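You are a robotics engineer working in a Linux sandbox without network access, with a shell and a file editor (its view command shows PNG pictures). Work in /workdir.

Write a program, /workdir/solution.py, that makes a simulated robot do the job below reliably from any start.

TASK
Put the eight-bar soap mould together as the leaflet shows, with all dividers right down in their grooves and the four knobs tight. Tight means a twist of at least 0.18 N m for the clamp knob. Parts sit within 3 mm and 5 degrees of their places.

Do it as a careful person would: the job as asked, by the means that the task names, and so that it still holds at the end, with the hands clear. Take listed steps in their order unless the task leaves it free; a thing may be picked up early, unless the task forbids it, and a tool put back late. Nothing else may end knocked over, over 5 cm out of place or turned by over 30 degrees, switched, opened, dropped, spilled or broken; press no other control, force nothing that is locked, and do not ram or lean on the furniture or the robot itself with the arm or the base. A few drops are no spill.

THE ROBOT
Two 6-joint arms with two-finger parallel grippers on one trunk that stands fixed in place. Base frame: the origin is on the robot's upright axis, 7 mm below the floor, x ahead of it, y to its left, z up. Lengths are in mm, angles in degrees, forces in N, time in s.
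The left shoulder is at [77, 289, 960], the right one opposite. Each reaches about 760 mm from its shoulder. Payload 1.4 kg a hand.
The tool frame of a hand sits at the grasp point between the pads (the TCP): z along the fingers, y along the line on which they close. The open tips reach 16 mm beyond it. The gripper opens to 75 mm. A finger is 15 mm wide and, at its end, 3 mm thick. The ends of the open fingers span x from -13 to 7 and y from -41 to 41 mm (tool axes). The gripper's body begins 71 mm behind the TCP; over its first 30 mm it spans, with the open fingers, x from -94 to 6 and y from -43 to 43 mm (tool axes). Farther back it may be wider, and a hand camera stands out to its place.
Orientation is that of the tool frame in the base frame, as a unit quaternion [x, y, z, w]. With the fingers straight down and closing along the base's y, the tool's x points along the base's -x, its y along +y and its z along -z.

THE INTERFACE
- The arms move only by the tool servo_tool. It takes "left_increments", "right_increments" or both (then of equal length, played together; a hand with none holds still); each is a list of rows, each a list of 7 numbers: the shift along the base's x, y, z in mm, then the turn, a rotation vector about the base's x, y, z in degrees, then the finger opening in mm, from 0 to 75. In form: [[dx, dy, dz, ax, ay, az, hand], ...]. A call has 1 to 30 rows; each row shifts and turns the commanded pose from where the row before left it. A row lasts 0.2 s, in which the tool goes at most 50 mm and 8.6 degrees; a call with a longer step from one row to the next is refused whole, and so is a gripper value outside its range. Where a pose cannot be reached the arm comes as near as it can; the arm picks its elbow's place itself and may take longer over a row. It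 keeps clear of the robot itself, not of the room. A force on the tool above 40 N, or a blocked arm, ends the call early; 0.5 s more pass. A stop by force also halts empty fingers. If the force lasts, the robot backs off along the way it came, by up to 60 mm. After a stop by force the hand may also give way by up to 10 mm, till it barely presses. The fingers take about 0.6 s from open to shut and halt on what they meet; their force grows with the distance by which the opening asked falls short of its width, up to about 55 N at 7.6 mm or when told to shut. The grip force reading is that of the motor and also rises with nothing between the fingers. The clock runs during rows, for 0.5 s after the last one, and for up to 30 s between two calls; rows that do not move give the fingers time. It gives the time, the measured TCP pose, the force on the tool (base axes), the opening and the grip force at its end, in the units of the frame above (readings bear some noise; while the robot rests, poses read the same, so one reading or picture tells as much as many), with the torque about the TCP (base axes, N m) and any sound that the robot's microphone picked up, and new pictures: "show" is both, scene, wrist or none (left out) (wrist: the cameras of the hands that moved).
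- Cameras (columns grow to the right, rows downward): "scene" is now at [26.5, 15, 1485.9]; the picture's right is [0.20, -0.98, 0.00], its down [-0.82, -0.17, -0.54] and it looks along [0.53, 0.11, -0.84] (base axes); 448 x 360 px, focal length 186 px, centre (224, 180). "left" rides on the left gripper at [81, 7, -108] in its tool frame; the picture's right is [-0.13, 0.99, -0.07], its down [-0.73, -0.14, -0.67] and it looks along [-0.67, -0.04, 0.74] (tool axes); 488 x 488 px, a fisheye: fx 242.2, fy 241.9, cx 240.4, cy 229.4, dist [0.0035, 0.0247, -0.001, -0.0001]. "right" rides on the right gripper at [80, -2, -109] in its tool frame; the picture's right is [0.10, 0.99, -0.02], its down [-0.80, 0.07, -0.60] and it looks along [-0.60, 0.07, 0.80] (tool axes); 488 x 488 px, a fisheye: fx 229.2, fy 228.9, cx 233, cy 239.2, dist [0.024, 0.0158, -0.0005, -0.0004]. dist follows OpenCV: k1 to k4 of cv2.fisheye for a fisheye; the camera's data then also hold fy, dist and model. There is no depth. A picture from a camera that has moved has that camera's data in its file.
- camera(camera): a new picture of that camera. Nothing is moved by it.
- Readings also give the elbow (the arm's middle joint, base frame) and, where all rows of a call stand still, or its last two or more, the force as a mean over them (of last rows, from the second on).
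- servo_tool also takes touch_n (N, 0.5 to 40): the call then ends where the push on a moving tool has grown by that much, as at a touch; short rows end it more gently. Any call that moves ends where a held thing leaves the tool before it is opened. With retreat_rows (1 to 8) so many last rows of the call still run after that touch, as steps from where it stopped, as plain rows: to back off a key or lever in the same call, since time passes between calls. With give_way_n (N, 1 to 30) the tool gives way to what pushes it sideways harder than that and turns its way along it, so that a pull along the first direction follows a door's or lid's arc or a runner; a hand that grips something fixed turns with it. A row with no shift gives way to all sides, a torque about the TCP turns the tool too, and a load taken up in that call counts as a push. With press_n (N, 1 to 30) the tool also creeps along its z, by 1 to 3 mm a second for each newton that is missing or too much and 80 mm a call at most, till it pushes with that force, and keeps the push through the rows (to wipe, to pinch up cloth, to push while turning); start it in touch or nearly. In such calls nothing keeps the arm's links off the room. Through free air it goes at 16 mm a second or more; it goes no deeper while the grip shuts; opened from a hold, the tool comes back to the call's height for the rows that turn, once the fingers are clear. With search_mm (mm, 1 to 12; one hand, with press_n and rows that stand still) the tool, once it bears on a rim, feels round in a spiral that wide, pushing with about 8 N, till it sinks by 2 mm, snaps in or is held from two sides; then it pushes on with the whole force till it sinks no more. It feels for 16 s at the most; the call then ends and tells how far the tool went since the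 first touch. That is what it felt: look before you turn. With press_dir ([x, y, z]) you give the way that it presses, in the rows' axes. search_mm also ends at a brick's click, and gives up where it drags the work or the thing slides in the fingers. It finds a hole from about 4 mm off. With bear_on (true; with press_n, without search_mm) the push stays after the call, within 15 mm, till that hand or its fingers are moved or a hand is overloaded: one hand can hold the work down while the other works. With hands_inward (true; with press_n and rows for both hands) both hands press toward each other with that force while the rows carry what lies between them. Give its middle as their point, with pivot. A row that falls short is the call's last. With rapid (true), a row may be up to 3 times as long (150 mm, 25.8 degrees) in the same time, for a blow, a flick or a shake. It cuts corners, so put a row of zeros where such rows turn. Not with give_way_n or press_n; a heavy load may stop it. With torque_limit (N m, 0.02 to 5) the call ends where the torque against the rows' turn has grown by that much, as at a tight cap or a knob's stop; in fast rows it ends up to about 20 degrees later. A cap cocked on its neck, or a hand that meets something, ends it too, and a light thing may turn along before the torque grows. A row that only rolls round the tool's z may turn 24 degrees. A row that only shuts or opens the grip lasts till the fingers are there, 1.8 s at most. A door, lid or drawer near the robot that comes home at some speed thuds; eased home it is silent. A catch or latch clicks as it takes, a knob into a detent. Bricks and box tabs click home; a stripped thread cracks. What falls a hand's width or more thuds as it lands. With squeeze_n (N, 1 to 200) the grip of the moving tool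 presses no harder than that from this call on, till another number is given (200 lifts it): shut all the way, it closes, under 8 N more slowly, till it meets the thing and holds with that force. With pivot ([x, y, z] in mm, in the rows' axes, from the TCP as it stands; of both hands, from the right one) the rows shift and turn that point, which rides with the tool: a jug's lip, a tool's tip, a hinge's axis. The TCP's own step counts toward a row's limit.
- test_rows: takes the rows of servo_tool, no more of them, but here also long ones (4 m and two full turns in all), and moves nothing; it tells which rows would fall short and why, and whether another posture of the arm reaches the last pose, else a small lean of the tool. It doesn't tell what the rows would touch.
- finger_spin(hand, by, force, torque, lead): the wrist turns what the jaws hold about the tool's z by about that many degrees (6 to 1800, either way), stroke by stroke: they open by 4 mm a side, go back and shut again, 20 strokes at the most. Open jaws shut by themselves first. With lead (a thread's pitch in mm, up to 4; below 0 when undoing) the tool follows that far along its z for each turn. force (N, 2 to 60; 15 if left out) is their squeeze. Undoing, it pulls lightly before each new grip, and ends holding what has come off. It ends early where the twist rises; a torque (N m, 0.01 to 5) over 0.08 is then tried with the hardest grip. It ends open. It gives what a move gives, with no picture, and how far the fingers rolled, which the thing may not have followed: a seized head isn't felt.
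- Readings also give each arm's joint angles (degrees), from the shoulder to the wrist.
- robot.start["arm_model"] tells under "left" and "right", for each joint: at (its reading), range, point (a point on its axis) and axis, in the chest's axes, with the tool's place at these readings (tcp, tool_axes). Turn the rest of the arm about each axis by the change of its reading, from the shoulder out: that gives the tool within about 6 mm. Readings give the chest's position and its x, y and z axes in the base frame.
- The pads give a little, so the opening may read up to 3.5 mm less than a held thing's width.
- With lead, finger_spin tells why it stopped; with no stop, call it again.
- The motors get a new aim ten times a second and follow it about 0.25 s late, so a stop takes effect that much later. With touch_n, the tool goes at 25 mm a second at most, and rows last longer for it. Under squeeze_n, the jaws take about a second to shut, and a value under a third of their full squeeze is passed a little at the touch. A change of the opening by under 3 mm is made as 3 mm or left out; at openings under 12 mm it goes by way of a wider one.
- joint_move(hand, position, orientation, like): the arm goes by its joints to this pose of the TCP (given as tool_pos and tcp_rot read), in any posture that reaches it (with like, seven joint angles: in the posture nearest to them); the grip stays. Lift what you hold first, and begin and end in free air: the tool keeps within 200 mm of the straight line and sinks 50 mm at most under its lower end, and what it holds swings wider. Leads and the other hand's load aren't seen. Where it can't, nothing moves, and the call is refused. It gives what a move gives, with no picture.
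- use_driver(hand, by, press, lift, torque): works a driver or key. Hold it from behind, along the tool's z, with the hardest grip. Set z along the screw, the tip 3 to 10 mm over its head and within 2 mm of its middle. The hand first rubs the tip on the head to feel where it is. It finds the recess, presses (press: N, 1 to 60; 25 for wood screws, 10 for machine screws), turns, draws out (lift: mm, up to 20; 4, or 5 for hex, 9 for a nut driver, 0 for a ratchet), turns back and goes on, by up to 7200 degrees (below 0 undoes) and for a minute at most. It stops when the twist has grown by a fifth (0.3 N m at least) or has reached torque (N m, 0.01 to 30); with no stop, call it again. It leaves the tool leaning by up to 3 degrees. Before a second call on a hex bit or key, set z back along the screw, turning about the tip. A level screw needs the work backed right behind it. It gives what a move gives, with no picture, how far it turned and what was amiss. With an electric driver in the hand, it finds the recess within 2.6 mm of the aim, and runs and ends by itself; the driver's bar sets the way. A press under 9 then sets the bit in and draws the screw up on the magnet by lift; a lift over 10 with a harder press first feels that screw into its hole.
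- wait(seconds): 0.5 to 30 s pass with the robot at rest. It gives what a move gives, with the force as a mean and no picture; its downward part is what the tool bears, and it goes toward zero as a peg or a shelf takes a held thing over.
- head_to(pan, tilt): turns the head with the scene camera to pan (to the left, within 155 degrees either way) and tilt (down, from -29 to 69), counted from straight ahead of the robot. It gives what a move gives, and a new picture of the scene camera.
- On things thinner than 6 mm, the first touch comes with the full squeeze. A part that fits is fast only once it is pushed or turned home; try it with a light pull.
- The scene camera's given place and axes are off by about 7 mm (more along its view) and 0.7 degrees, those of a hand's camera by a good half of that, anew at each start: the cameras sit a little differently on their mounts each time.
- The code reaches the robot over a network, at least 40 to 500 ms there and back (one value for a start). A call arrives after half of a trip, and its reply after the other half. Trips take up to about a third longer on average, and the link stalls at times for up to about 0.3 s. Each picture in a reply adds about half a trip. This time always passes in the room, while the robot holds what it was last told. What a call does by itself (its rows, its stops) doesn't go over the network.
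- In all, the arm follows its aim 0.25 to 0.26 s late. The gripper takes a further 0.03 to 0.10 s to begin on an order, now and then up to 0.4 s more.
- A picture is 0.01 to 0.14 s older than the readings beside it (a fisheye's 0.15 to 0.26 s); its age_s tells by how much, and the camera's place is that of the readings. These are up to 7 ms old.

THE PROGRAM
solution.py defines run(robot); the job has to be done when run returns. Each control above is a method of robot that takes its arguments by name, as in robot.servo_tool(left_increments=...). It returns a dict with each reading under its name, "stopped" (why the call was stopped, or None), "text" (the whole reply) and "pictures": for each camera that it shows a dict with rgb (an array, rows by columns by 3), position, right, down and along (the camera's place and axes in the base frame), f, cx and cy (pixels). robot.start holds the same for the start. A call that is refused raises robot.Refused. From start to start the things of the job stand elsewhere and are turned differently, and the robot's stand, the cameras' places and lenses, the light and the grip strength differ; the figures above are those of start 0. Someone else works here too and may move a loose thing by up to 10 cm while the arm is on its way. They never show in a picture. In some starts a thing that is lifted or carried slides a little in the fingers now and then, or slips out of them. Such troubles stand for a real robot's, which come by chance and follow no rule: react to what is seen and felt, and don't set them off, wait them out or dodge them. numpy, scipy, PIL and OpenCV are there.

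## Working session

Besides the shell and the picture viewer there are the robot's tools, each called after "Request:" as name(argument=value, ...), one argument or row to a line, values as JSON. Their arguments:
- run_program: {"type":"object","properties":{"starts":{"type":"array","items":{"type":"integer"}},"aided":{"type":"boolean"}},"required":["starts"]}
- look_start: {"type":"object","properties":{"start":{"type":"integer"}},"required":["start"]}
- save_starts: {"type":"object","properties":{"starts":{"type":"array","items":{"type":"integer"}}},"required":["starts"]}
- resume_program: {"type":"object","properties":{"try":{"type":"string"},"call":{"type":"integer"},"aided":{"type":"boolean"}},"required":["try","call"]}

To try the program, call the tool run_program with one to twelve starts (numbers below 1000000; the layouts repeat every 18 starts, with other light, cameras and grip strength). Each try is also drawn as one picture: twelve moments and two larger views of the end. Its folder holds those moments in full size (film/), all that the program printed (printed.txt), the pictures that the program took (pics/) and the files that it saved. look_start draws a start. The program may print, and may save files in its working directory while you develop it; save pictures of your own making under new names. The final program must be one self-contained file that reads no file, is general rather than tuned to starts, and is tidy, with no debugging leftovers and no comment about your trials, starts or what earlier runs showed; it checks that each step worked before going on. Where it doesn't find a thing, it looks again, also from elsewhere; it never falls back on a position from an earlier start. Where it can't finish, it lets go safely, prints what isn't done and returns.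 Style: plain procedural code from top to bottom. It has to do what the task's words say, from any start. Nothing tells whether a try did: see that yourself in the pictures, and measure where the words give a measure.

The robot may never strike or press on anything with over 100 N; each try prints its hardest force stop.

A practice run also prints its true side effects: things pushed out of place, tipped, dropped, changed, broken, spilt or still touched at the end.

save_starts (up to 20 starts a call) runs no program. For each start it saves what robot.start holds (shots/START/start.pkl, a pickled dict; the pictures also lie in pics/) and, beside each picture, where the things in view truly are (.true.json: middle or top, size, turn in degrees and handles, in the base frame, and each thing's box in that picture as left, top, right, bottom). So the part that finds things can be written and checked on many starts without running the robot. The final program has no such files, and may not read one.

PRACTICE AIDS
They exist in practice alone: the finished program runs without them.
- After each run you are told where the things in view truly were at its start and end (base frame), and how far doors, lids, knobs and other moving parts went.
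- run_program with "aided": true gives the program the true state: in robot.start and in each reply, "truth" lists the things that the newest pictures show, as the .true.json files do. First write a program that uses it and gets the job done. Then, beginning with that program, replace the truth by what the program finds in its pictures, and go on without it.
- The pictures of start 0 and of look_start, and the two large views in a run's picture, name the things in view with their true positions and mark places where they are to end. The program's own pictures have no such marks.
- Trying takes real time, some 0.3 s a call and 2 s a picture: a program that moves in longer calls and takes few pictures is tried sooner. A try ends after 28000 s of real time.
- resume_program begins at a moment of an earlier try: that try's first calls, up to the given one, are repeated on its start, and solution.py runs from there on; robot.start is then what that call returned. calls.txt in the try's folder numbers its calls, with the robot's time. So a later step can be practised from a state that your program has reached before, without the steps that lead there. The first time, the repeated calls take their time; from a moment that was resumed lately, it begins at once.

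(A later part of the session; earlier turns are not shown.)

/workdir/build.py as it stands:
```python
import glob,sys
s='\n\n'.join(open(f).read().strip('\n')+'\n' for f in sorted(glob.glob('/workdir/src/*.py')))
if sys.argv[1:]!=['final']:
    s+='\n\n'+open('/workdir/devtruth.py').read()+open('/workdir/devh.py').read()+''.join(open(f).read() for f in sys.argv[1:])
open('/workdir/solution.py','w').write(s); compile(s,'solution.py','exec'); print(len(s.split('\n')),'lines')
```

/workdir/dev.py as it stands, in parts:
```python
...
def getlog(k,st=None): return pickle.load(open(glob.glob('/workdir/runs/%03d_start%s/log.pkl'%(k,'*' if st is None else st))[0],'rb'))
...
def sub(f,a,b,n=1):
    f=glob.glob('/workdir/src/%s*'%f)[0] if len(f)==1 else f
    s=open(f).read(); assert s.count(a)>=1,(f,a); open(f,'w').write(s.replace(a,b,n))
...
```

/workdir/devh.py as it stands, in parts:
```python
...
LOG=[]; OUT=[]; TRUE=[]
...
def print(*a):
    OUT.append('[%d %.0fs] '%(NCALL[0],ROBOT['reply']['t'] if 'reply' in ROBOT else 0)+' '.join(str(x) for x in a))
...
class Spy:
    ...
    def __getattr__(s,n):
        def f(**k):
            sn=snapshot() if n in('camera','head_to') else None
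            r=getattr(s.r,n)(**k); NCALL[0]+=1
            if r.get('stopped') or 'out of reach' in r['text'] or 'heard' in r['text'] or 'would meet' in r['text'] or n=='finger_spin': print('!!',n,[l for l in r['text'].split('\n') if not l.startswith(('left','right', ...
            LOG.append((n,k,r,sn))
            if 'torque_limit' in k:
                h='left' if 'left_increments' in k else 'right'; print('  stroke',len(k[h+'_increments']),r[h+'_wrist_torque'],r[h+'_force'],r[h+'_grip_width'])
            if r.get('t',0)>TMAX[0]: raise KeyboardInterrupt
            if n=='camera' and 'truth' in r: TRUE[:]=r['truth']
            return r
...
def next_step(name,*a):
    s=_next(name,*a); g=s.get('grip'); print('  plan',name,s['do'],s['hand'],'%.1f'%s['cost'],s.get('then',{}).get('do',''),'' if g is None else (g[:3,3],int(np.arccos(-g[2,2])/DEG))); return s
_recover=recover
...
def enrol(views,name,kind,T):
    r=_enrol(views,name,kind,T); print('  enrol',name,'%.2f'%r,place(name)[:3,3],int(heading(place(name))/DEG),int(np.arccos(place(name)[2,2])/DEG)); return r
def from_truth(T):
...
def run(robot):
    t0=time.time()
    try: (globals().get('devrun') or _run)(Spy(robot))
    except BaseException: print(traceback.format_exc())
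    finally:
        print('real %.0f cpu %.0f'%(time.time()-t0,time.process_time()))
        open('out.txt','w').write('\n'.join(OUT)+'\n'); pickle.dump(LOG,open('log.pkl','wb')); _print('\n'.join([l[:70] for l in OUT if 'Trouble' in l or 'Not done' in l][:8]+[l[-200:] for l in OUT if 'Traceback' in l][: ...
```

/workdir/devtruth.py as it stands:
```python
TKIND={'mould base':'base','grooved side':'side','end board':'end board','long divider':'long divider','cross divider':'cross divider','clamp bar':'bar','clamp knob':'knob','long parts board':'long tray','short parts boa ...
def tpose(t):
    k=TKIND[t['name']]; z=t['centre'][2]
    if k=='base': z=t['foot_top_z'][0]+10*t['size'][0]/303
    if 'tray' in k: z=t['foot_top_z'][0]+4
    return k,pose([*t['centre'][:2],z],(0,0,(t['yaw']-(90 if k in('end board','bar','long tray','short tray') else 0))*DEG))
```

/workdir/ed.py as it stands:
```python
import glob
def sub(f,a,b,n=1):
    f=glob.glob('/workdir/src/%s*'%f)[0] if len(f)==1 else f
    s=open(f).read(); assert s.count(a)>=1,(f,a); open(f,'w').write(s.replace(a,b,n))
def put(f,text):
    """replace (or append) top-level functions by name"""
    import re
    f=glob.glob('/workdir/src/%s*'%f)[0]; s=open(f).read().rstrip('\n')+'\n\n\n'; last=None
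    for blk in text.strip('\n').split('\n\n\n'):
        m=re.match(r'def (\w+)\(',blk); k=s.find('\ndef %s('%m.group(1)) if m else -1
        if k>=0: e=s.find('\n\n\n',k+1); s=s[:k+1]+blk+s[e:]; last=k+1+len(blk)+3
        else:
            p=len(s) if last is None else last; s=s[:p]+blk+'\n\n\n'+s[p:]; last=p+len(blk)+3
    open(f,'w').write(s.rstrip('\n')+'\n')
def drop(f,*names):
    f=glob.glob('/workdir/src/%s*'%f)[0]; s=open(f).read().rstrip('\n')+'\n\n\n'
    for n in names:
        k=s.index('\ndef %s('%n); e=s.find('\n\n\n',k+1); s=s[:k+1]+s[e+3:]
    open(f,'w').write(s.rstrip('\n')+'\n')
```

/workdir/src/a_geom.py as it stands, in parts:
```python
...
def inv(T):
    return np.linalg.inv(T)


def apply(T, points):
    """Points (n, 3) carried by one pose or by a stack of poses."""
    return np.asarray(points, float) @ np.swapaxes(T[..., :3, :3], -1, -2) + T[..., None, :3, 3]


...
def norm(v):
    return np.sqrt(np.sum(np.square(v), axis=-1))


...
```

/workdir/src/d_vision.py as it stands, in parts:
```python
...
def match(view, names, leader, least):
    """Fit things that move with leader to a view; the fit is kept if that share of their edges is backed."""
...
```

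```bash
cd /workdir && grep -v "look " runs/014_start0/out.txt | head -24 | cut -c1-150; echo; grep -v "  look \|enrol\|stroke\|shut_on\|let_go" runs/014_start2/out.txt | cut -c1-110 | awk 'NR>8' | head -130
```

```text
[0 0s] survey
[19 44s] search_at 0.1
[27 59s]   enrol long divider 0.54 [402.6 407.8 771. ] 15 2
[27 59s]   enrol side 1 0.66 [413.7 349.  787.5] 15 90
[27 59s]   enrol long divider 0.54 [402.7 407.8 771.2] 15 2
[27 59s]   enrol long divider 0.54 [402.4 407.8 771. ] 15 2
[27 59s]   enrol side 1 0.67 [413.6 349.  787.5] 15 90
[27 59s]   enrol side 2 0.53 [411.9 362.2 774. ] 15 179
[27 59s]   enrol long divider 0.61 [401.3 405.2 773.7] 15 0
[27 59s]   enrol side 2 0.65 [424.3 318.9 779.8] -164 4
[27 59s]   enrol bar 1 0.71 [389.2 444.1 764.4] 10 3
[27 59s] search_at 0.1
[36 88s]   enrol cross divider 1 0.76 [ 489.7 -316.7  787.1] -174 0
[36 88s]   enrol end board 1 0.72 [ 482.4 -231.2  786.8] 5 0
[36 88s]   enrol cross divider 2 0.68 [ 482.1 -346.8  786.2] -172 0
[36 88s]   enrol end board 2 0.65 [ 478.5 -186.6  785.9] -174 176
[36 88s]   enrol cross divider 3 0.67 [ 486.9 -289.   786.3] -178 3
[36 88s]   enrol cross divider 3 0.64 [ 487.  -289.   786.3] -178 3
[36 88s]   enrol end board 2 0.66 [ 478.5 -186.7  786. ] -174 176
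[36 88s]   enrol cross divider 3 0.71 [ 486.9 -289.   786.2] 1 3
[36 88s]   enrol end board 2 0.67 [ 478.5 -186.3  785.7] 5 3
[36 88s]   enrol knob 1 0.81 [ 313.1 -176.9  765.1] -4 1
[36 88s]   enrol knob 2 0.78 [ 368.5 -252.3  773.2] -4 0
[36 88s]   enrol knob 3 0.74 [ 370.2 -303.8  773.3] 7 1

[56 139s] feel_down left side 1 3.0 -8.0 2.0
[57 147s]   misfit side 1 [2.1 0.9] [61.  59.2]
[58 147s]   misfit side 1 [1.4 0.7] [60.5 59.6]
[58 147s] feel_down left side 1 57.5 -3.0 0.5
[59 153s]   misfit side 1 [1.1 0.6] [4.2 2.5]
[59 153s] feel_down left side 1 3.3 0.0 0.7 5.0
[61 156s]   misfit side 1 [0.5 0.6] [-1.4 -1.4]
[65 164s] check_seated left side 1
[66 164s]   misfit side 1 [0.4 0.6] [-0.  -1.1]
[66 164s]   plan side 2 take left inf seat (array([-102.1,    0. ,   13.2]), 15)
[66 164s]   plan side 2 take left 5.0 rest (array([ 0. ,  0. , 12.7]), 0)
[66 164s] take side 2 left
[78 190s] !! servo_tool ['stopped in row 6 (left hand): the held thing left the tool; the commanded pose is no
[78 192s] Trouble: the side 2 slipped out of the fingers
[78 192s] recover
[81 196s] search_for side
[81 196s] search_at 0.5
[89 210s]   plan side 2 take left inf seat (array([-102.2,    0. ,   13.2]), 15)
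[89 210s]   plan side 2 take left 5.6 rest (array([ 0. ,  0. , 13.1]), 8)
[89 210s] take side 2 left
[101 236s]   plan side 2 seat left inf  
[101 236s]   plan side 2 rest left 5.2  
[101 236s] rest left side 2
[111 256s]   plan side 2 take left 0.1 seat (array([ 0. , -0. , 12.7]), 0)
[111 256s] take side 2 left
[122 281s]   plan side 2 seat left 0.0  
[122 281s] seat_part left side 2
[128 292s] feel_down left side 2 3.0 -8.0 2.0
[129 300s]   misfit side 2 [0.7 0.7] [57.2 57.3]
[130 300s]   misfit side 2 [0.7 0.6] [57.1 57.2]
[130 300s] feel_down left side 2 57.5 -3.0 0.5
[131 306s]   misfit side 2 [1.8 1.7] [1.2 4.6]
[131 306s] feel_down left side 2 2.9 0.0 0.7 5.0
[133 309s]   misfit side 2 [0.8 0.6] [0.3 1.5]
[137 316s] check_seated left side 2
[138 316s]   misfit side 2 [0.5 0.6] [0.2 1.2]
[140 319s]   misfit side 2 [0.5 0.5] [1.7 1. ]
[140 319s] press_on side 2 -0.7 10.0
[149 339s]   misfit side 2 [0.9 0.7] [1.2 0.7]
[151 343s]   misfit side 2 [0.7 0.7] [1.5 0.6]
[151 343s] press_on side 2 -0.9 16.0
[160 362s]   misfit side 2 [1.  0.8] [1.1 0.6]
[160 362s] Trouble: the arm finds no place to look from
[160 362s] recover
[162 366s] check_seated left side 2
[163 366s]   misfit side 2 [1.  0.8] [1.3 0.6]
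[165 370s]   misfit side 2 [0.7 0.5] [1.6 0.9]
[165 370s] press_on side 2 -0.8 10.0
[176 395s]   misfit side 2 [1.  0.7] [1.4 0.6]
[178 399s]   misfit side 2 [0.7 0.5] [1.4 0.9]
[178 399s] press_on side 2 -0.6 16.0
[187 419s]   misfit side 2 [1.  0.8] [1.4 0.8]
[189 423s]   misfit side 2 [0.6 0.6] [1.1 0.6]
[189 423s] press_on side 2 -0.4 22.0
[198 444s]   misfit side 2 [0.9 0.8] [1.3 0.9]
[200 448s]   misfit side 2 [0.7 0.7] [1.4 0.5]
[200 448s] press_on side 2 -0.9 28.0
[210 470s]   misfit side 2 [1.1 0.8] [1.5 0.8]
[212 475s]   misfit side 2 [0.7 0.7] [2.  0.4]
[212 475s] press_on side 2 -1.0 30.0
[222 496s]   misfit side 2 [1.  0.9] [0.9 0.6]
[222 496s] Trouble: cannot convert float NaN to integer
[222 496s] Traceback (most recent call last):
  File "solution.py", line 2281, in persist
    step(troubles)
    ~~~~^^^^^^^^^^
  File "solution.py", line 2295, in <lambda>
    persist(lambda troubles: advance(kind, min(troubles, 3)), lambda: finished(kind) == COUNT[kind], 8)
                             ~~~~~~~^^^^^^^^^^^^^^^^^^^^^^^^
  File "solution.py", line 2241, in advance
    steps = {name: next_step(name, seats, whim, False) for name in names}
                   ~~~~~~~~~^^^^^^^^^^^^^^^^^^^^^^^^^^
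  File "solution.py", line 2359, in next_step
    s=_next(name,*a); g=s.get('grip'); print('  plan',name,s['do'],s['hand'],'%.1f'%s['cost'],s.get('then',{})
                                                                                                              
ValueError: cannot convert float NaN to integer

[222 496s] recover
[224 500s] Trouble: cannot convert float NaN to integer
[224 500s] Traceback (most recent call last):
  File "solution.py", line 2281, in persist
    step(troubles)
    ~~~~^^^^^^^^^^
  File "solution.py", line 2295, in <lambda>
    persist(lambda troubles: advance(kind, min(troubles, 3)), lambda: finished(kind) == COUNT[kind], 8)
                             ~~~~~~~^^^^^^^^^^^^^^^^^^^^^^^^
  File "solution.py", line 2241, in advance
    steps = {name: next_step(name, seats, whim, False) for name in names}
                   ~~~~~~~~~^^^^^^^^^^^^^^^^^^^^^^^^^^
  File "solution.py", line 2359, in next_step
    s=_next(name,*a); g=s.get('grip'); print('  plan',name,s['do'],s['hand'],'%.1f'%s['cost'],s.get('then',{})
                                                                                                              
ValueError: cannot convert float NaN to integer

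[224 500s] recover
[226 502s]   plan end board 1 take right 0.3 seat (array([-12.1,   0. ,  13.7]), 23)
[226 502s]   plan end board 2 take right 0.3 seat (array([ 0. , -0. , 13.4]), 32)
[226 502s] take end board 1 right
[239 529s]   plan end board 1 seat right 0.0  
[239 529s] seat_part right end board 1
[248 547s] feel_down right end board 1 3.0 -8.0 2.0
[249 555s]   misfit end board 1 [0.9 1. ] [36.5 37.8]
[250 555s]   misfit end board 1 [1.  0.9] [33.  38.4]
[250 555s] feel_down right end board 1 34.7 -3.0 0.5
[251 560s]   misfit end board 1 [2.4 2.4] [4.6 6.4]
[251 560s] feel_down right end board 1 5.5 0.0 0.7 5.0
[253 563s]   misfit end board 1 [1.3 1.4] [1.3 2.9]
[253 563s] feel_down right end board 1 2.1 0.0 0.7 10.0
[255 567s]   misfit end board 1 [1.2 0.7] [0.1 2.5]
[255 567s] feel_down right end board 1 1.3 0.0 0.7 16.0
[257 572s]   misfit end board 1 [1.9 1.9] [0.3 1.9]
[257 572s] feel_down right end board 1 1.1 0.0 0.7 24.0
[263 584s] check_seated right end board 1
[264 584s]   misfit end board 1 [3.9 3.9] [1.8 2.1]
[266 588s]   misfit end board 1 [3.1 3.1] [2.6 1.4]
[266 588s] press_on end board 1 -1.0 10.0
[276 610s]   misfit end board 1 [1.7 1.7] [0.3 1.3]
[278 615s]   misfit end board 1 [1.5 1.8] [0.3 1.5]
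[278 615s] press_on end board 1 1.0 16.0
[287 633s]   misfit end board 1 [1.5 1.7] [ 1.1 -0.2]
[289 637s]   misfit end board 1 [0.9 0.7] [ 0.7 -1.2]
[289 637s]   plan end board 2 take left inf seat (array([-60.6,  -0. ,  13.2]), 15)
[289 637s]   plan end board 2 take right 5.4 rest (array([ 0. ,  0. , 13.1]), 8)
[289 637s] take end board 2 right
[301 662s]   plan end board 2 seat right inf  
[301 662s]   plan end board 2 rest right 5.4  
[301 662s] rest right end board 2
[311 682s]   plan end board 2 take left 0.1 seat (array([ 0. ,  0. , 12.7]), 0)
[311 682s] take end board 2 left
[325 716s]   plan end board 2 seat left 0.0  
```

```bash
cd /workdir && cat > lg.py <<'EOF'
"""compact log: python lg.py run start [from to] [level]"""
import sys,re,glob
k,st=int(sys.argv[1]),sys.argv[2]; a,b=(int(sys.argv[3]),int(sys.argv[4])) if len(sys.argv)>4 else (0,99999); lev=sys.argv[5] if len(sys.argv)>5 else ''
out='';last=None
for l in open(glob.glob('runs/%03d_start%s/out.txt'%(k,st))[0]):
    m=re.match(r'\[(\d+) (\d+)s\] (.*)',l)
    if not m or not a<=int(m[1])<=b: continue
    s=m[3]; w=s.split()[0] if s.split() else ''
    for x,y in (('cross divider ','X'),('long divider','L'),('end board ','E'),('side ','S'),('knob ','K'),('bar ','B'),('left','l'),('right','r'),('array',''),('servo_tool','')): s=s.replace(x,y)
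    s=re.sub(r' +',' ',s).replace('[ ','[').replace(' ]',']').strip()
    if w=='look':
        if 'l' in lev: out+='\n    #%s %s'%(m[1],s[5:])
    elif w=='enrol':
        if 'e' in lev: out+=' | '+s[6:]
    elif w=='plan':
        if 'p' in lev: out+=' | '+s
    elif w=='misfit':
        if 'm' in lev: out+=' m'+s[s.index('['):]
    elif w=='feel_down': out+=' f' if 'm' in lev else ''
    elif w=='stroke':
        if 's' in lev: out+='\n    #%s %s'%(m[1],s[7:])
    elif w in('shut_on','let_go','recover','Traceback'): pass
    elif w=='!!': out+=' !!'+s[5:60]
    elif l[m.start(3)]==' ': out+=' <'+s+'>' if 'n' in lev else ''
    else: out+=('\n' if lev else '; ')+'%s/%ss %s'%(m[1],m[2],s[:70])
print(out)
EOF
python lg.py 14 2 760 1112 ms | cut -c1-230; grep -A3 "!!" runs/014_start2/out.txt | grep -i "torque" | head -2; cat runs/014_start2/printed.txt | tail -3; ls runs/014_start2
```

```text
762/1698s seat_part r K1 f m[0.2 0.2] [8.9 8.9]
772/1724s tighten K1 m[1.3 1.3] [7. 7.]
    #781 18 [-0.02, 0.08, 0.04] [2.8, 1.3, 0.5] 28.0
    #786 18 [0.04, 0.0, 0.04] [0.8, -1.0, 1.7] 29.0
    #791 18 [-0.01, 0.03, 0.02] [2.6, 0.3, 2.9] 28.7
    #796 18 [-0.02, 0.2, 0.07] [3.5, 1.8, -0.1] 28.3
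    #802 18 [-0.07, 0.16, 0.02] [3.0, 1.8, 0.1] 29.0
    #807 18 [-0.08, 0.24, 0.03] [3.1, 1.3, 1.1] 28.3
    #812 18 [-0.08, 0.23, 0.05] [4.5, 1.4, -0.1] 29.0
    #817 18 [-0.08, 0.24, 0.05] [1.0, 0.6, 0.5] 28.3
    #823 18 [-0.01, 0.03, 0.04] [4.1, 1.3, 0.6] 28.7 !!stopped in row 3 (r hand): the torque grew by the amoun
    #827 18 [-0.04, 0.03, 0.0] [2.4, 2.5, 1.9] 28.3
    #833 30 [-0.08, -0.04, 0.3] [2.6, 1.8, 0.4] 28.3 !!stopped in row 6 (r hand): the torque grew by the amoun
    #838 18 [0.1, 0.03, -0.05] [3.3, 3.6, 3.8] 28.3 !!stopped in row 4 (r hand): the torque grew by the amoun
    #844 30 [0.0, 0.1, -0.01] [0.5, 0.2, 1.6] 28.3
846/1926s take K2 r
850/1935s Trouble: the Kis not where it was
852/1938s search_for knob
852/1938s search_at 0.5
860/1957s take K4 r
864/1965s Trouble: the Kis not where it was
866/1968s search_for knob
866/1968s search_at 0.5
874/1982s take K4 r
876/1988s Trouble: the Kis not where it was
878/1991s search_for knob
878/1991s search_at 0.5
886/2008s take K2 r
890/2017s Trouble: the Kis not where it was
892/2020s search_for knob
892/2020s search_at 0.5 !!stops so far: 1', "stopped in row 3 (r hand): the arm w
897/2029s search_at 0.5
905/2044s take K4 r
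919/2077s seat_part r K4 f m[0.1 0.1] [6.9 6.9]
930/2106s tighten K4 m[0.7 0.7] [7.2 7.2]
    #938 18 [-0.05, 0.19, 0.08] [2.5, 0.9, -0.3] 28.0
    #943 18 [0.02, -0.1, 0.02] [-0.3, 0.0, 0.2] 28.3
    #948 18 [0.0, 0.0, 0.03] [1.7, 0.0, 0.3] 28.7
    #953 18 [-0.07, 0.14, 0.06] [2.6, 1.8, 0.3] 28.7
    #959 18 [0.07, -0.09, -0.04] [1.7, 0.8, 0.8] 28.7
    #964 18 [0.06, 0.01, -0.03] [1.7, 0.6, 0.6] 28.3
    #969 18 [0.08, 0.11, 0.01] [2.2, 0.0, 1.1] 28.3
    #974 18 [0.04, 0.02, 0.01] [2.0, 1.3, 0.2] 29.0 !!stops so far: 1', 'stopped in row 10 (r hand): the torq
    #980 18 [0.16, 0.01, -0.04] [-1.5, -2.1, 2.1] 28.7
    #986 30 [-0.13, 0.07, 0.21] [2.1, 2.1, -1.3] 28.0
    #987 1 [0.14, 0.02, 0.2] [1.4, 2.0, 0.4] 28.0 !!stops so far: 1', 'stopped in row 3 (r hand): the torqu
    #992 18 [0.14, 0.02, -0.14] [0.2, -1.2, 1.8] 29.0 !!stops so far: 1', 'stopped in row 15 (r hand): the torq
    #998 30 [0.05, 0.11, -0.01] [0.2, 1.5, 2.0] 27.6
1000/2300s take K3 r
1012/2324s seat_part r K3 f m[0.3 0.3] [5.7 5.7]
1025/2357s tighten K3 m[0.2 0.2] [6.8 6.8]
    #1034 17 [-0.02, 0.03, 0.04] [1.8, -0.5, 0.2] 28.3
    #1038 17 [-0.09, 0.05, 0.02] [1.0, 0.1, 0.4] 28.7 !!stops so far: 1', 'stopped in row 3 (l hand): the torqu
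    #1043 17 [0.05, -0.13, -0.1] [1.2, -1.7, 0.3] 28.7
    #1048 30 [0.0, 0.0, 0.07] [-0.7, 0.4, 0.4] 28.0 !!stops so far: 1', 'stopped in row 2 (l hand): the torqu
    #1053 17 [0.01, -0.08, -0.01] [-2.1, 0.7, 2.1] 28.3
    #1059 29 [-0.22, 0.12, 0.01] [-0.7, 1.8, 0.1] 28.0
    #1065 17 [-0.08, 0.06, 0.02] [2.3, -1.0, -0.7] 28.3
    #1070 17 [-0.09, 0.03, 0.06] [2.4, -1.1, -0.1] 29.0
    #1075 17 [0.04, 0.12, -0.01] [3.4, -1.3, 1.7] 28.7
    #1080 17 [-0.1, -0.07, 0.08] [2.5, 0.1, 1.0] 28.3
    #1085 17 [0.01, 0.15, 0.08] [3.8, -1.6, 0.0] 28.3
    #1090 17 [-0.07, 0.05, 0.02] [3.2, -0.5, -0.3] 28.3
    #1095 17 [0.03, 0.07, 0.13] [2.7, -0.9, -0.3] 28.3 !!stops so far: 1', 'stopped in row 3 (l hand): the torqu
    #1100 17 [0.09, -0.01, -0.09] [1.4, -1.5, 2.6] 28.3
    #1106 30 [0.14, -0.27, 0.44] [-2.6, 1.3, 0.8] 27.6
    #1107 1 [0.04, -0.18, 0.36] [-2.0, 1.2, 0.1] 27.6 !!stops so far: 1', 'stopped in row 3 (l hand): the torqu
    #1112 17 [0.14, 0.13, -0.06] [1.5, -1.4, 1.1] 28.0
1112/2599s real 4183 cpu 181
[827 1882s] !! servo_tool ['stopped in row 3 (right hand): the torque grew by the amount asked; the commanded pose is now the measured one']
[838 1909s] !! servo_tool ['stopped in row 6 (right hand): the torque grew by the amount asked; the commanded pose is now the measured one']
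ValueError: cannot convert float NaN to integer

[1112 2599s] real 4183 cpu 181
calls.txt
film
film.png
log.pkl
out.txt
pics
printed.txt
solution.py
```

View /workdir/runs/014_start2/film.png

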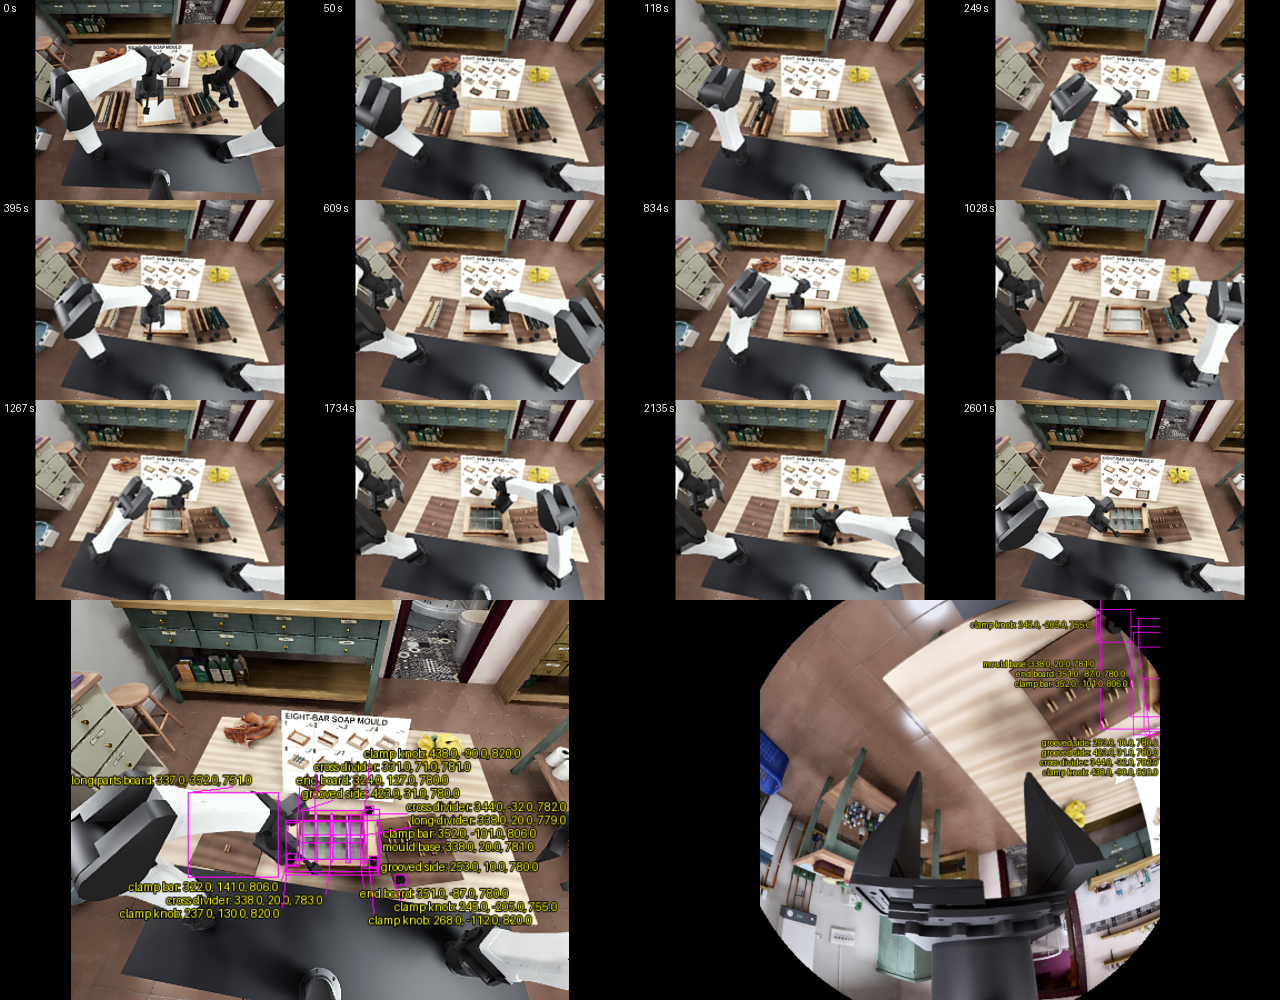

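```bash
cd /workdir && sed -i 's/np.arccos(-g\[2,2\])/np.arccos(np.clip(-g[2,2],-1,1))/; s/np.arccos(place(name)\[2,2\])/np.arccos(np.clip(place(name)[2,2],-1,1))/' devh.py && cat >> dev.py <<'EOF'
def track(L,kinds,a=0,b=99999,tol=0.9):
    """prints each new true place of these kinds"""
    seen=[]
    for i,e in enumerate(L):
        if e[0] not in('camera','start'): continue
        for t in e[2].get('truth',[]):
            k=TKIND.get(t['name'])
            if k in kinds and not any(o['name']==t['name'] and norm(np.r_[np.subtract(o['centre'],t['centre'])*(.4,.4,1),np.subtract(o['foot_top_z'],t['foot_top_z'])*.5])<tol for o in seen):
                seen.append(t)
                if a<=i<=b: print('#%d'%i,k[:5],np.round(t['centre'],1),t['foot_top_z'],int(t['yaw']),end='; ')
    print()
def basetruth(L,i):
    for e in L[i::-1]:
        for t in e[2].get('truth',[]):
            if t['name']=='mould base': return tpose(t)[1],t['size'][0]/303
EOF
cat > t1.py <<'EOF'
from dev import *
for st in (2,4,6):
    L=getlog(14,st); last=None
    for i,e in enumerate(L):
        if e[0]!='camera': continue
        B,s=basetruth(L,i); o=[]
        for t in e[2]['truth']:
            if 'divider' in t['name']:
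                p=apply(inv(B),[t['centre']])[0]/s
                if abs(p[1])<4 and abs(p[0])<60 and p[2]<45: o.append((t['name'][0],int(round(p[0]/54.7)),round(t['foot_top_z'][0]-B[2,3]-10*s),round(t['foot_top_z'][1]-B[2,3]-54*s)))
        o.sort()
        if o and (last is None or not set(o)<=set(last)): print('#%d'%i,*['%s%d:%d/%d'%x for x in o if last is None or x not in last],end='; '); last=list({x[:2]:x for x in (last or [])+o}.values())
    print('\n')
print([t for t in L[-3][2].get('truth',[]) if 'knob' in t['name']][:1])
EOF
python t1.py; python lg.py 14 2 440 690 m | cut -c1-250
```

```text
#438 l0:0/4; #457 l0:0/1; #496 c1:0/2; #498 c1:0/1; #540 c1:0/2; #542 c1:0/1; #545 c0:7/9; #547 c0:0/3; #549 c0:0/1; #606 c-1:3/4 c0:1/3 c1:0/3; #608 c-1:0/1 c0:2/4; #656 c1:1/3; #699 c0:2/3; #702 c1:0/3; #799 c1:0/2; #820 c0:3/3 c1:1/2; #830 c-1:1/1 c0:3/4 c1:1/3; #841 c-1:1/3 c0:3/6 c1:1/5; #995 c0:3/5; #1002 c1:1/4; #1103 c0:4/5 c1:2/4; 

#349 l0:10/12; #351 l0:0/1; #380 c1:4/4; #382 c1:0/0; #412 c1:0/1; #415 c-1:11/14 c1:0/3; #417 c-1:0/2; #422 c-1:0/3 c1:0/2; #445 c-1:0/4 c1:0/1; #448 c-1:0/1 c0:9/10 c1:0/2; #450 c-1:0/4 c0:0/1 c1:0/0; #455 c1:0/1; #483 c0:0/2; #488 c0:0/1; #514 c0:0/2 c1:0/2; #519 c0:0/1 c1:0/1; #622 c-1:0/3 c0:1/1; #633 c-1:1/4 c0:1/2 c1:0/2; #645 c0:1/3 c1:0/3; #655 c0:1/4 c1:1/3; #662 c-1:1/3 c1:1/4; #741 c0:2/4; #753 c1:1/5; #780 c0:2/5; #862 c0:2/4; #867 c0:2/5; #889 c1:1/6; #895 c1:1/5; #911 c0:3/5 c1:2/5; #933 c0:3/4; #1063 c-1:2/3; #1077 c0:3/5; 

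#316 l0:4/8; #318 l0:1/1; #352 c1:1/3; #382 c1:1/2; #388 c1:1/1; #391 c0:10/11; #393 c0:1/1; #432 c0:1/4 c1:1/3; #435 c0:1/1 c1:1/1; #438 c-1:8/9; #440 c-1:1/1; #476 c-1:1/2 c0:1/2 c1:1/2; #481 c-1:1/1 c0:1/1 c1:1/1; #517 c-1:1/2 c0:1/2 c1:1/2; #522 c-1:1/1 c0:1/1 c1:1/1; #574 c-1:1/2; #595 c0:1/2 c1:1/2; #619 c-1:1/3 c0:1/3 c1:1/3; #639 c-1:1/4 c0:1/4 c1:1/4; #697 c0:1/5; #713 c0:1/4; #724 c-1:2/5 c0:1/5; #879 c1:2/4; 

[{'name': 'clamp knob', 'centre': [335.0, -108.0, 822.0], 'size': [32.0, 32.0, 19.0], 'yaw': -105.0, 'tilt': 0, 'foot_top_z': [813.0, 832.0]}]

442/978s check_seated l L m[1.2 1.3] [-0.5 4.] m[1.2 1.1] [0.6 3.9]
445/981s press_on L 1.0 10.0 m[1.3 1.3] [-0.4 0.2]
457/1008s take X1 r
468/1032s seat_part r X1 f m[0.7 0.7] [40.7 41.6] f m[1.4 1.4] [40.7 40.9] f m[0.3 0.3] [40.5 40.7] f m[0.4 0.3] [40.4 40.7]
485/1085s inspect_load r f m[0.4 0.5] [37.8 37.7] m[0.3 0.2] [38.2 38.1] f m[1.2 1.7] [12.2 13.2] f m[0.7 0.6] [1.7 0.6] f m[0.5 0.5] [0.5 1.2]
502/1127s check_seated r X1 m[0.9 0.7] [1.4 3.1] m[1.5 1.4] [1.3 4.7]
505/1131s press_on X1 1.0 10.0 m[0.7 0.8] [0.4 -0.2]
515/1153s take X2 r
529/1184s seat_part r X2 f m[1.1 1.3] [39. 40.] m[1.2 1.] [39.5 40.3] f m[0.9 0.9] [38.6 38.4] m[0.5 0.5] [38.8 38.6] f m[0.9 0.9] [19.2 19.2] f m[1. 1.1] [9. 8.6] f m[1.4 1.2] [2.5 1.8] f m[1.5 1.3] [0.5 1.7] f
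555/1247s check_seated r X2 m[1.8 1.3] [3.3 3.4] m[1.7 1.5] [2.9 4.8]
558/1250s press_on X2 1.0 10.0 m[0.9 0.4] [-0. -1.]
570/1283s take X3 r
573/1292s Trouble: the Xis not where it was
575/1295s search_for cross divider
575/1295s search_at 0.5
583/1308s take X3 r
594/1330s seat_part r X3 f m[1.4 1.5] [40.4 41.1] f m[0.9 0.9] [37.7 38.3] m[0.2 0.5] [37.7 38.2] f m[0.6 0.9] [18.1 19.1] f m[1.2 1.9] [4.7 3.5] f m[1.2 1.2] [1.1 0.5]
612/1378s check_seated r X3 m[1.3 1.2] [2.1 2.7] m[0.9 1.3] [2.4 3.5]
615/1382s press_on X3 1.0 10.0
625/1408s Trouble: the arm finds no place to look from
627/1411s check_seated l X3 m[0.8 0.9] [-0.7 -1.6]
628/1411s take B1 l
641/1438s seat_part l B1 f m[0.8 0.9] [14.9 15.2] m[0.4 0.7] [14.6 14.4] f m[0.6 0.5] [6.2 4.5] f m[0.7 1.1] [0.9 1.7] f m[0.5 1.] [-0.4 1.4]
660/1482s check_seated l B1 m[1.2 0.7] [-0.2 2.4] m[1.1 0.9] [-1. 3.1]
663/1486s press_on B1 1.0 10.0 m[0.5 1.3] [-0.7 1.]
673/1508s take B2 l
687/1537s seat_part l B2
```

```bash
cd /workdir && cat > t1.py <<'EOF'
from dev import *
for st,a,b in ((2,772,846),(6,545,642)):
    L=getlog(14,st); last=None
    for i,e in list(enumerate(L))[a:b]:
        B,s=basetruth(L,i); o=[]
        for t in e[2].get('truth',[]):
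            p=apply(inv(B),[t['centre']])[0]/s
            if 'cross' in t['name'] or ('knob' in t['name'] and p[2]>60): o.append((t['name'][6],int(round(p[0]/54.7)),t['foot_top_z'],t['tilt'],int(t['yaw']) if 'knob' in t['name'] else 0))
        o.sort()
        k=e[1]; rows=np.array(k.get('left_increments',k.get('right_increments',[[0]*7])))
        if o!=last: print('#%d'%i,e[0][:3],len(rows),int(rows[:,5].sum()),int(rows[0,6]),*['%s%d:%d/%d t%d y%d'%(x[0],x[1],*x[2],*x[3:]) for x in o if not last or x not in last],end=' | ')
        last=o
    print('\n')
EOF
python t1.py | cut -c1-2500
```

```text
#772 ser 2 0 75 d-1:758/801 t0 y0 d0:760/803 t0 y0 d1:758/803 t1 y0 k2:816/834 t0 y-112 | #781 ser 18 -227 0 d1:758/802 t1 y0 k2:816/833 t0 y20 | #786 ser 18 -227 0 k2:815/833 t0 y151 | #791 ser 18 -227 0 k2:815/832 t0 y-74 | #796 ser 18 -227 0 k2:814/831 t0 y55 | #802 ser 18 -227 0 k2:813/831 t0 y-172 | #807 ser 18 -227 0 k2:813/830 t0 y-40 | #812 ser 18 -227 0 k2:812/829 t0 y92 | #816 ser 2 0 0 d1:758/802 t0 y0 | #817 ser 18 -227 0 d0:761/803 t0 y0 d1:759/802 t0 y0 k2:812/829 t0 y-132 | #823 ser 18 -227 0 d-1:759/801 t0 y0 d1:759/803 t1 y0 k2:811/828 t0 y47 | #826 ser 2 0 0 d0:761/804 t0 y0 | #827 ser 18 -227 0 k2:811/828 t0 y41 | #832 ser 2 0 0 d-1:759/802 t0 y0 | #833 ser 30 -40 0 d-1:759/803 t1 y0 d0:761/805 t1 y0 d1:759/805 t1 y0 k2:811/828 t0 y16 | #837 ser 2 0 0 d0:761/806 t1 y0 | #838 ser 18 -227 0 k2:811/828 t0 y15 | 

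#545 ser 2 0 0 d-1:755/801 t0 y0 d0:755/801 t0 y0 d1:755/801 t0 y0 k2:820/839 t0 y112 | #556 ser 18 -233 0 k2:819/838 t0 y-123 | #561 ser 18 -233 0 k2:818/838 t0 y4 | #566 ser 18 -233 0 k2:818/837 t0 y132 | #571 ser 18 -233 0 d-1:755/802 t0 y0 k2:817/836 t0 y-99 | #572 ser 2 0 45 k2:817/836 t0 y-100 | #577 ser 18 -233 0 d0:755/802 t0 y0 d1:755/802 t0 y0 k2:816/836 t0 y25 | #578 ser 2 0 45 k2:816/835 t0 y25 | #581 ser 2 0 0 k2:816/836 t0 y25 | #582 ser 18 -233 0 k2:816/835 t0 y151 | #587 ser 18 -233 0 k2:815/834 t0 y-81 | #592 ser 18 -233 0 k2:814/833 t0 y50 | #593 ser 2 0 45 k2:814/833 t0 y49 | #598 ser 18 -233 0 k2:814/833 t0 y173 | #603 ser 18 -233 0 k2:813/832 t0 y-61 | #608 ser 18 -233 0 k2:813/832 t0 y-80 | #614 ser 30 -41 0 d-1:755/803 t0 y0 d0:755/803 t0 y0 d1:755/803 t0 y0 k2:813/832 t0 y-105 | #630 ser 11 0 0 k5:800/819 t0 y-95 | #632 ser 12 -16 0 k2:873/893 t1 y-111 | #634 ser 8 0 0 k2:835/855 t1 y-112 | #635 ser 11 0 0 d-1:755/803 t1 y0 d0:755/803 t1 y0 k2:820/839 t0 y-111 | #637 ser 11 0 0 d-1:755/804 t1 y0 d0:755/804 t1 y0 d1:755/804 t1 y0 | #640 ser 11 0 0 k2:835/856 t2 y-111 | #641 ser 11 0 0 k2:836/856 t1 y-111 | 
```

```bash
cd /workdir && python - <<'EOF'
from ed import *
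sub('devh.py',"""            if r.get('stopped') or 'out""","""            if 'torque_limit' in k:
                h='left' if 'left_increments' in k else 'right'; print('  stroke',len(k[h+'_increments']),r[h+'_wrist_torque'],r[h+'_force'],r[h+'_grip_width'],'STOP' if r.get('stopped') else '')
            if 'torque grew' in r['text'] and 'heard' not in r['text']: pass
            elif r.get('stopped') or 'out""")
sub('devh.py',"""            LOG.append((n,k,r,sn))
            if 'torque_limit' in k:
                h='left' if 'left_increments' in k else 'right'; print('  stroke',len(k[h+'_increments']),r[h+'_wrist_torque'],r[h+'_force'],r[h+'_grip_width'])
""","""            LOG.append((n,k,r,sn))
""")
sub('devh.py',"'head','t:'))","'head','t:','force stops'))")
sub('devh.py',"if 'Trouble' in l or 'Not done' in l][:8]+[l[-200:] for l in OUT if 'Traceback' in l][:1]","if 'Not done' in l][:1]+[l[-100:] for l in OUT if 'Traceback' in l][:1]")
sub('lg.py',"out+=' !!'+s[5:60]","out+=' !!#'+m[1]+re.sub(r'stopped in row|; the commanded pose is now the measured one','',s[5:])[:110]")
EOF
python lg.py 14 3 0 470 | cut -c1-2600; cat > t1.py <<'EOF'
from dev import *
L=getlog(14,3)
def floor(L):
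    for i,e in enumerate(L):
        if 'left the tool' in e[2]['text']: print(i,[l for l in e[2]['text'].split('\n') if 'stopped' in l][0][:40],e[2]['left_tool_pos'],e[2]['right_tool_pos'])
for st in (1,2,3,4,6,8,9): print(st); floor(getlog(14,st))
EOF
python t1.py
```

```text
; 0/0s survey; 19/51s search_at 0.1; 27/66s search_at 0.1; 36/90s draw_base; 75/171s find_base_again; 77/175s take S1 l; 89/200s seat_part l S1; 111/254s check_seated l S1; 112/254s take S2 l; 126/286s seat_part l S2; 145/332s check_seated l S2; 146/332s take E1 r; 159/362s seat_part r E1; 177/405s check_seated r E1; 180/409s press_on E1 1.0 10.0; 194/447s press_on E1 1.0 16.0; 205/472s take E2 r; 217/502s rest r E2; 227/522s take E2 l; 239/551s seat_part l E2; 254/589s check_seated l E2; 255/589s Trouble: cannot convert float NaN to integer; 257/592s take L l; 268/612s seat_part l L; 285/653s check_seated l L; 286/653s take X1 r; 297/678s seat_part r X1; 318/734s check_seated r X1; 321/737s press_on X1 0.7 10.0; 332/767s take X2 r; 344/795s seat_part r X2; 368/859s inspect_load r; 368/859s Trouble: the arm finds no place to look from; 372/867s seat_part r X2; 383/896s inspect_load r; 383/896s Trouble: the arm finds no place to look from; 387/904s seat_part r X2; 404/949s inspect_load r; 404/949s Trouble: the arm finds no place to look from; 408/957s seat_part r X2; 422/992s inspect_load r; 422/992s Trouble: the arm finds no place to look from; 426/1000s seat_part r X2; 437/1028s inspect_load r; 437/1028s Trouble: the arm finds no place to look from; 441/1036s seat_part r X2; 444/1038s Trouble: the base is not where it was; 447/1045s find_base_again !!#448heard: thud, thud, thud, thud']; 450/1056s seat_part r X2; 450/1056s Trouble: there is no clear way for the arm; 453/1064s seat_part r X2; 453/1064s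 Trouble: there is no clear way for the arm; 456/1071s seat_part r X2; 456/1071s Trouble: there is no clear way for the arm; 456/1071s Giving up: too much went wrong; 458/1080s set_down r !!#460 !!#462heard: thud, thud']; 466/1101s Not done: 2 x cross divider; 466/1101s Not done: 2 x bar; 466/1101s Not done: 4 x knob; 466/1101s real 1945 cpu 87
1
2
78 stopped in row 6 (left hand): the held t [329.4, 319.2, 826.5] [244.0, -478.1, 993.0]
3
4
625 stopped in row 17 (right hand): the held [246.8, 472.2, 994.3] [470.2, -211.6, 828.3]
6
8
9
```

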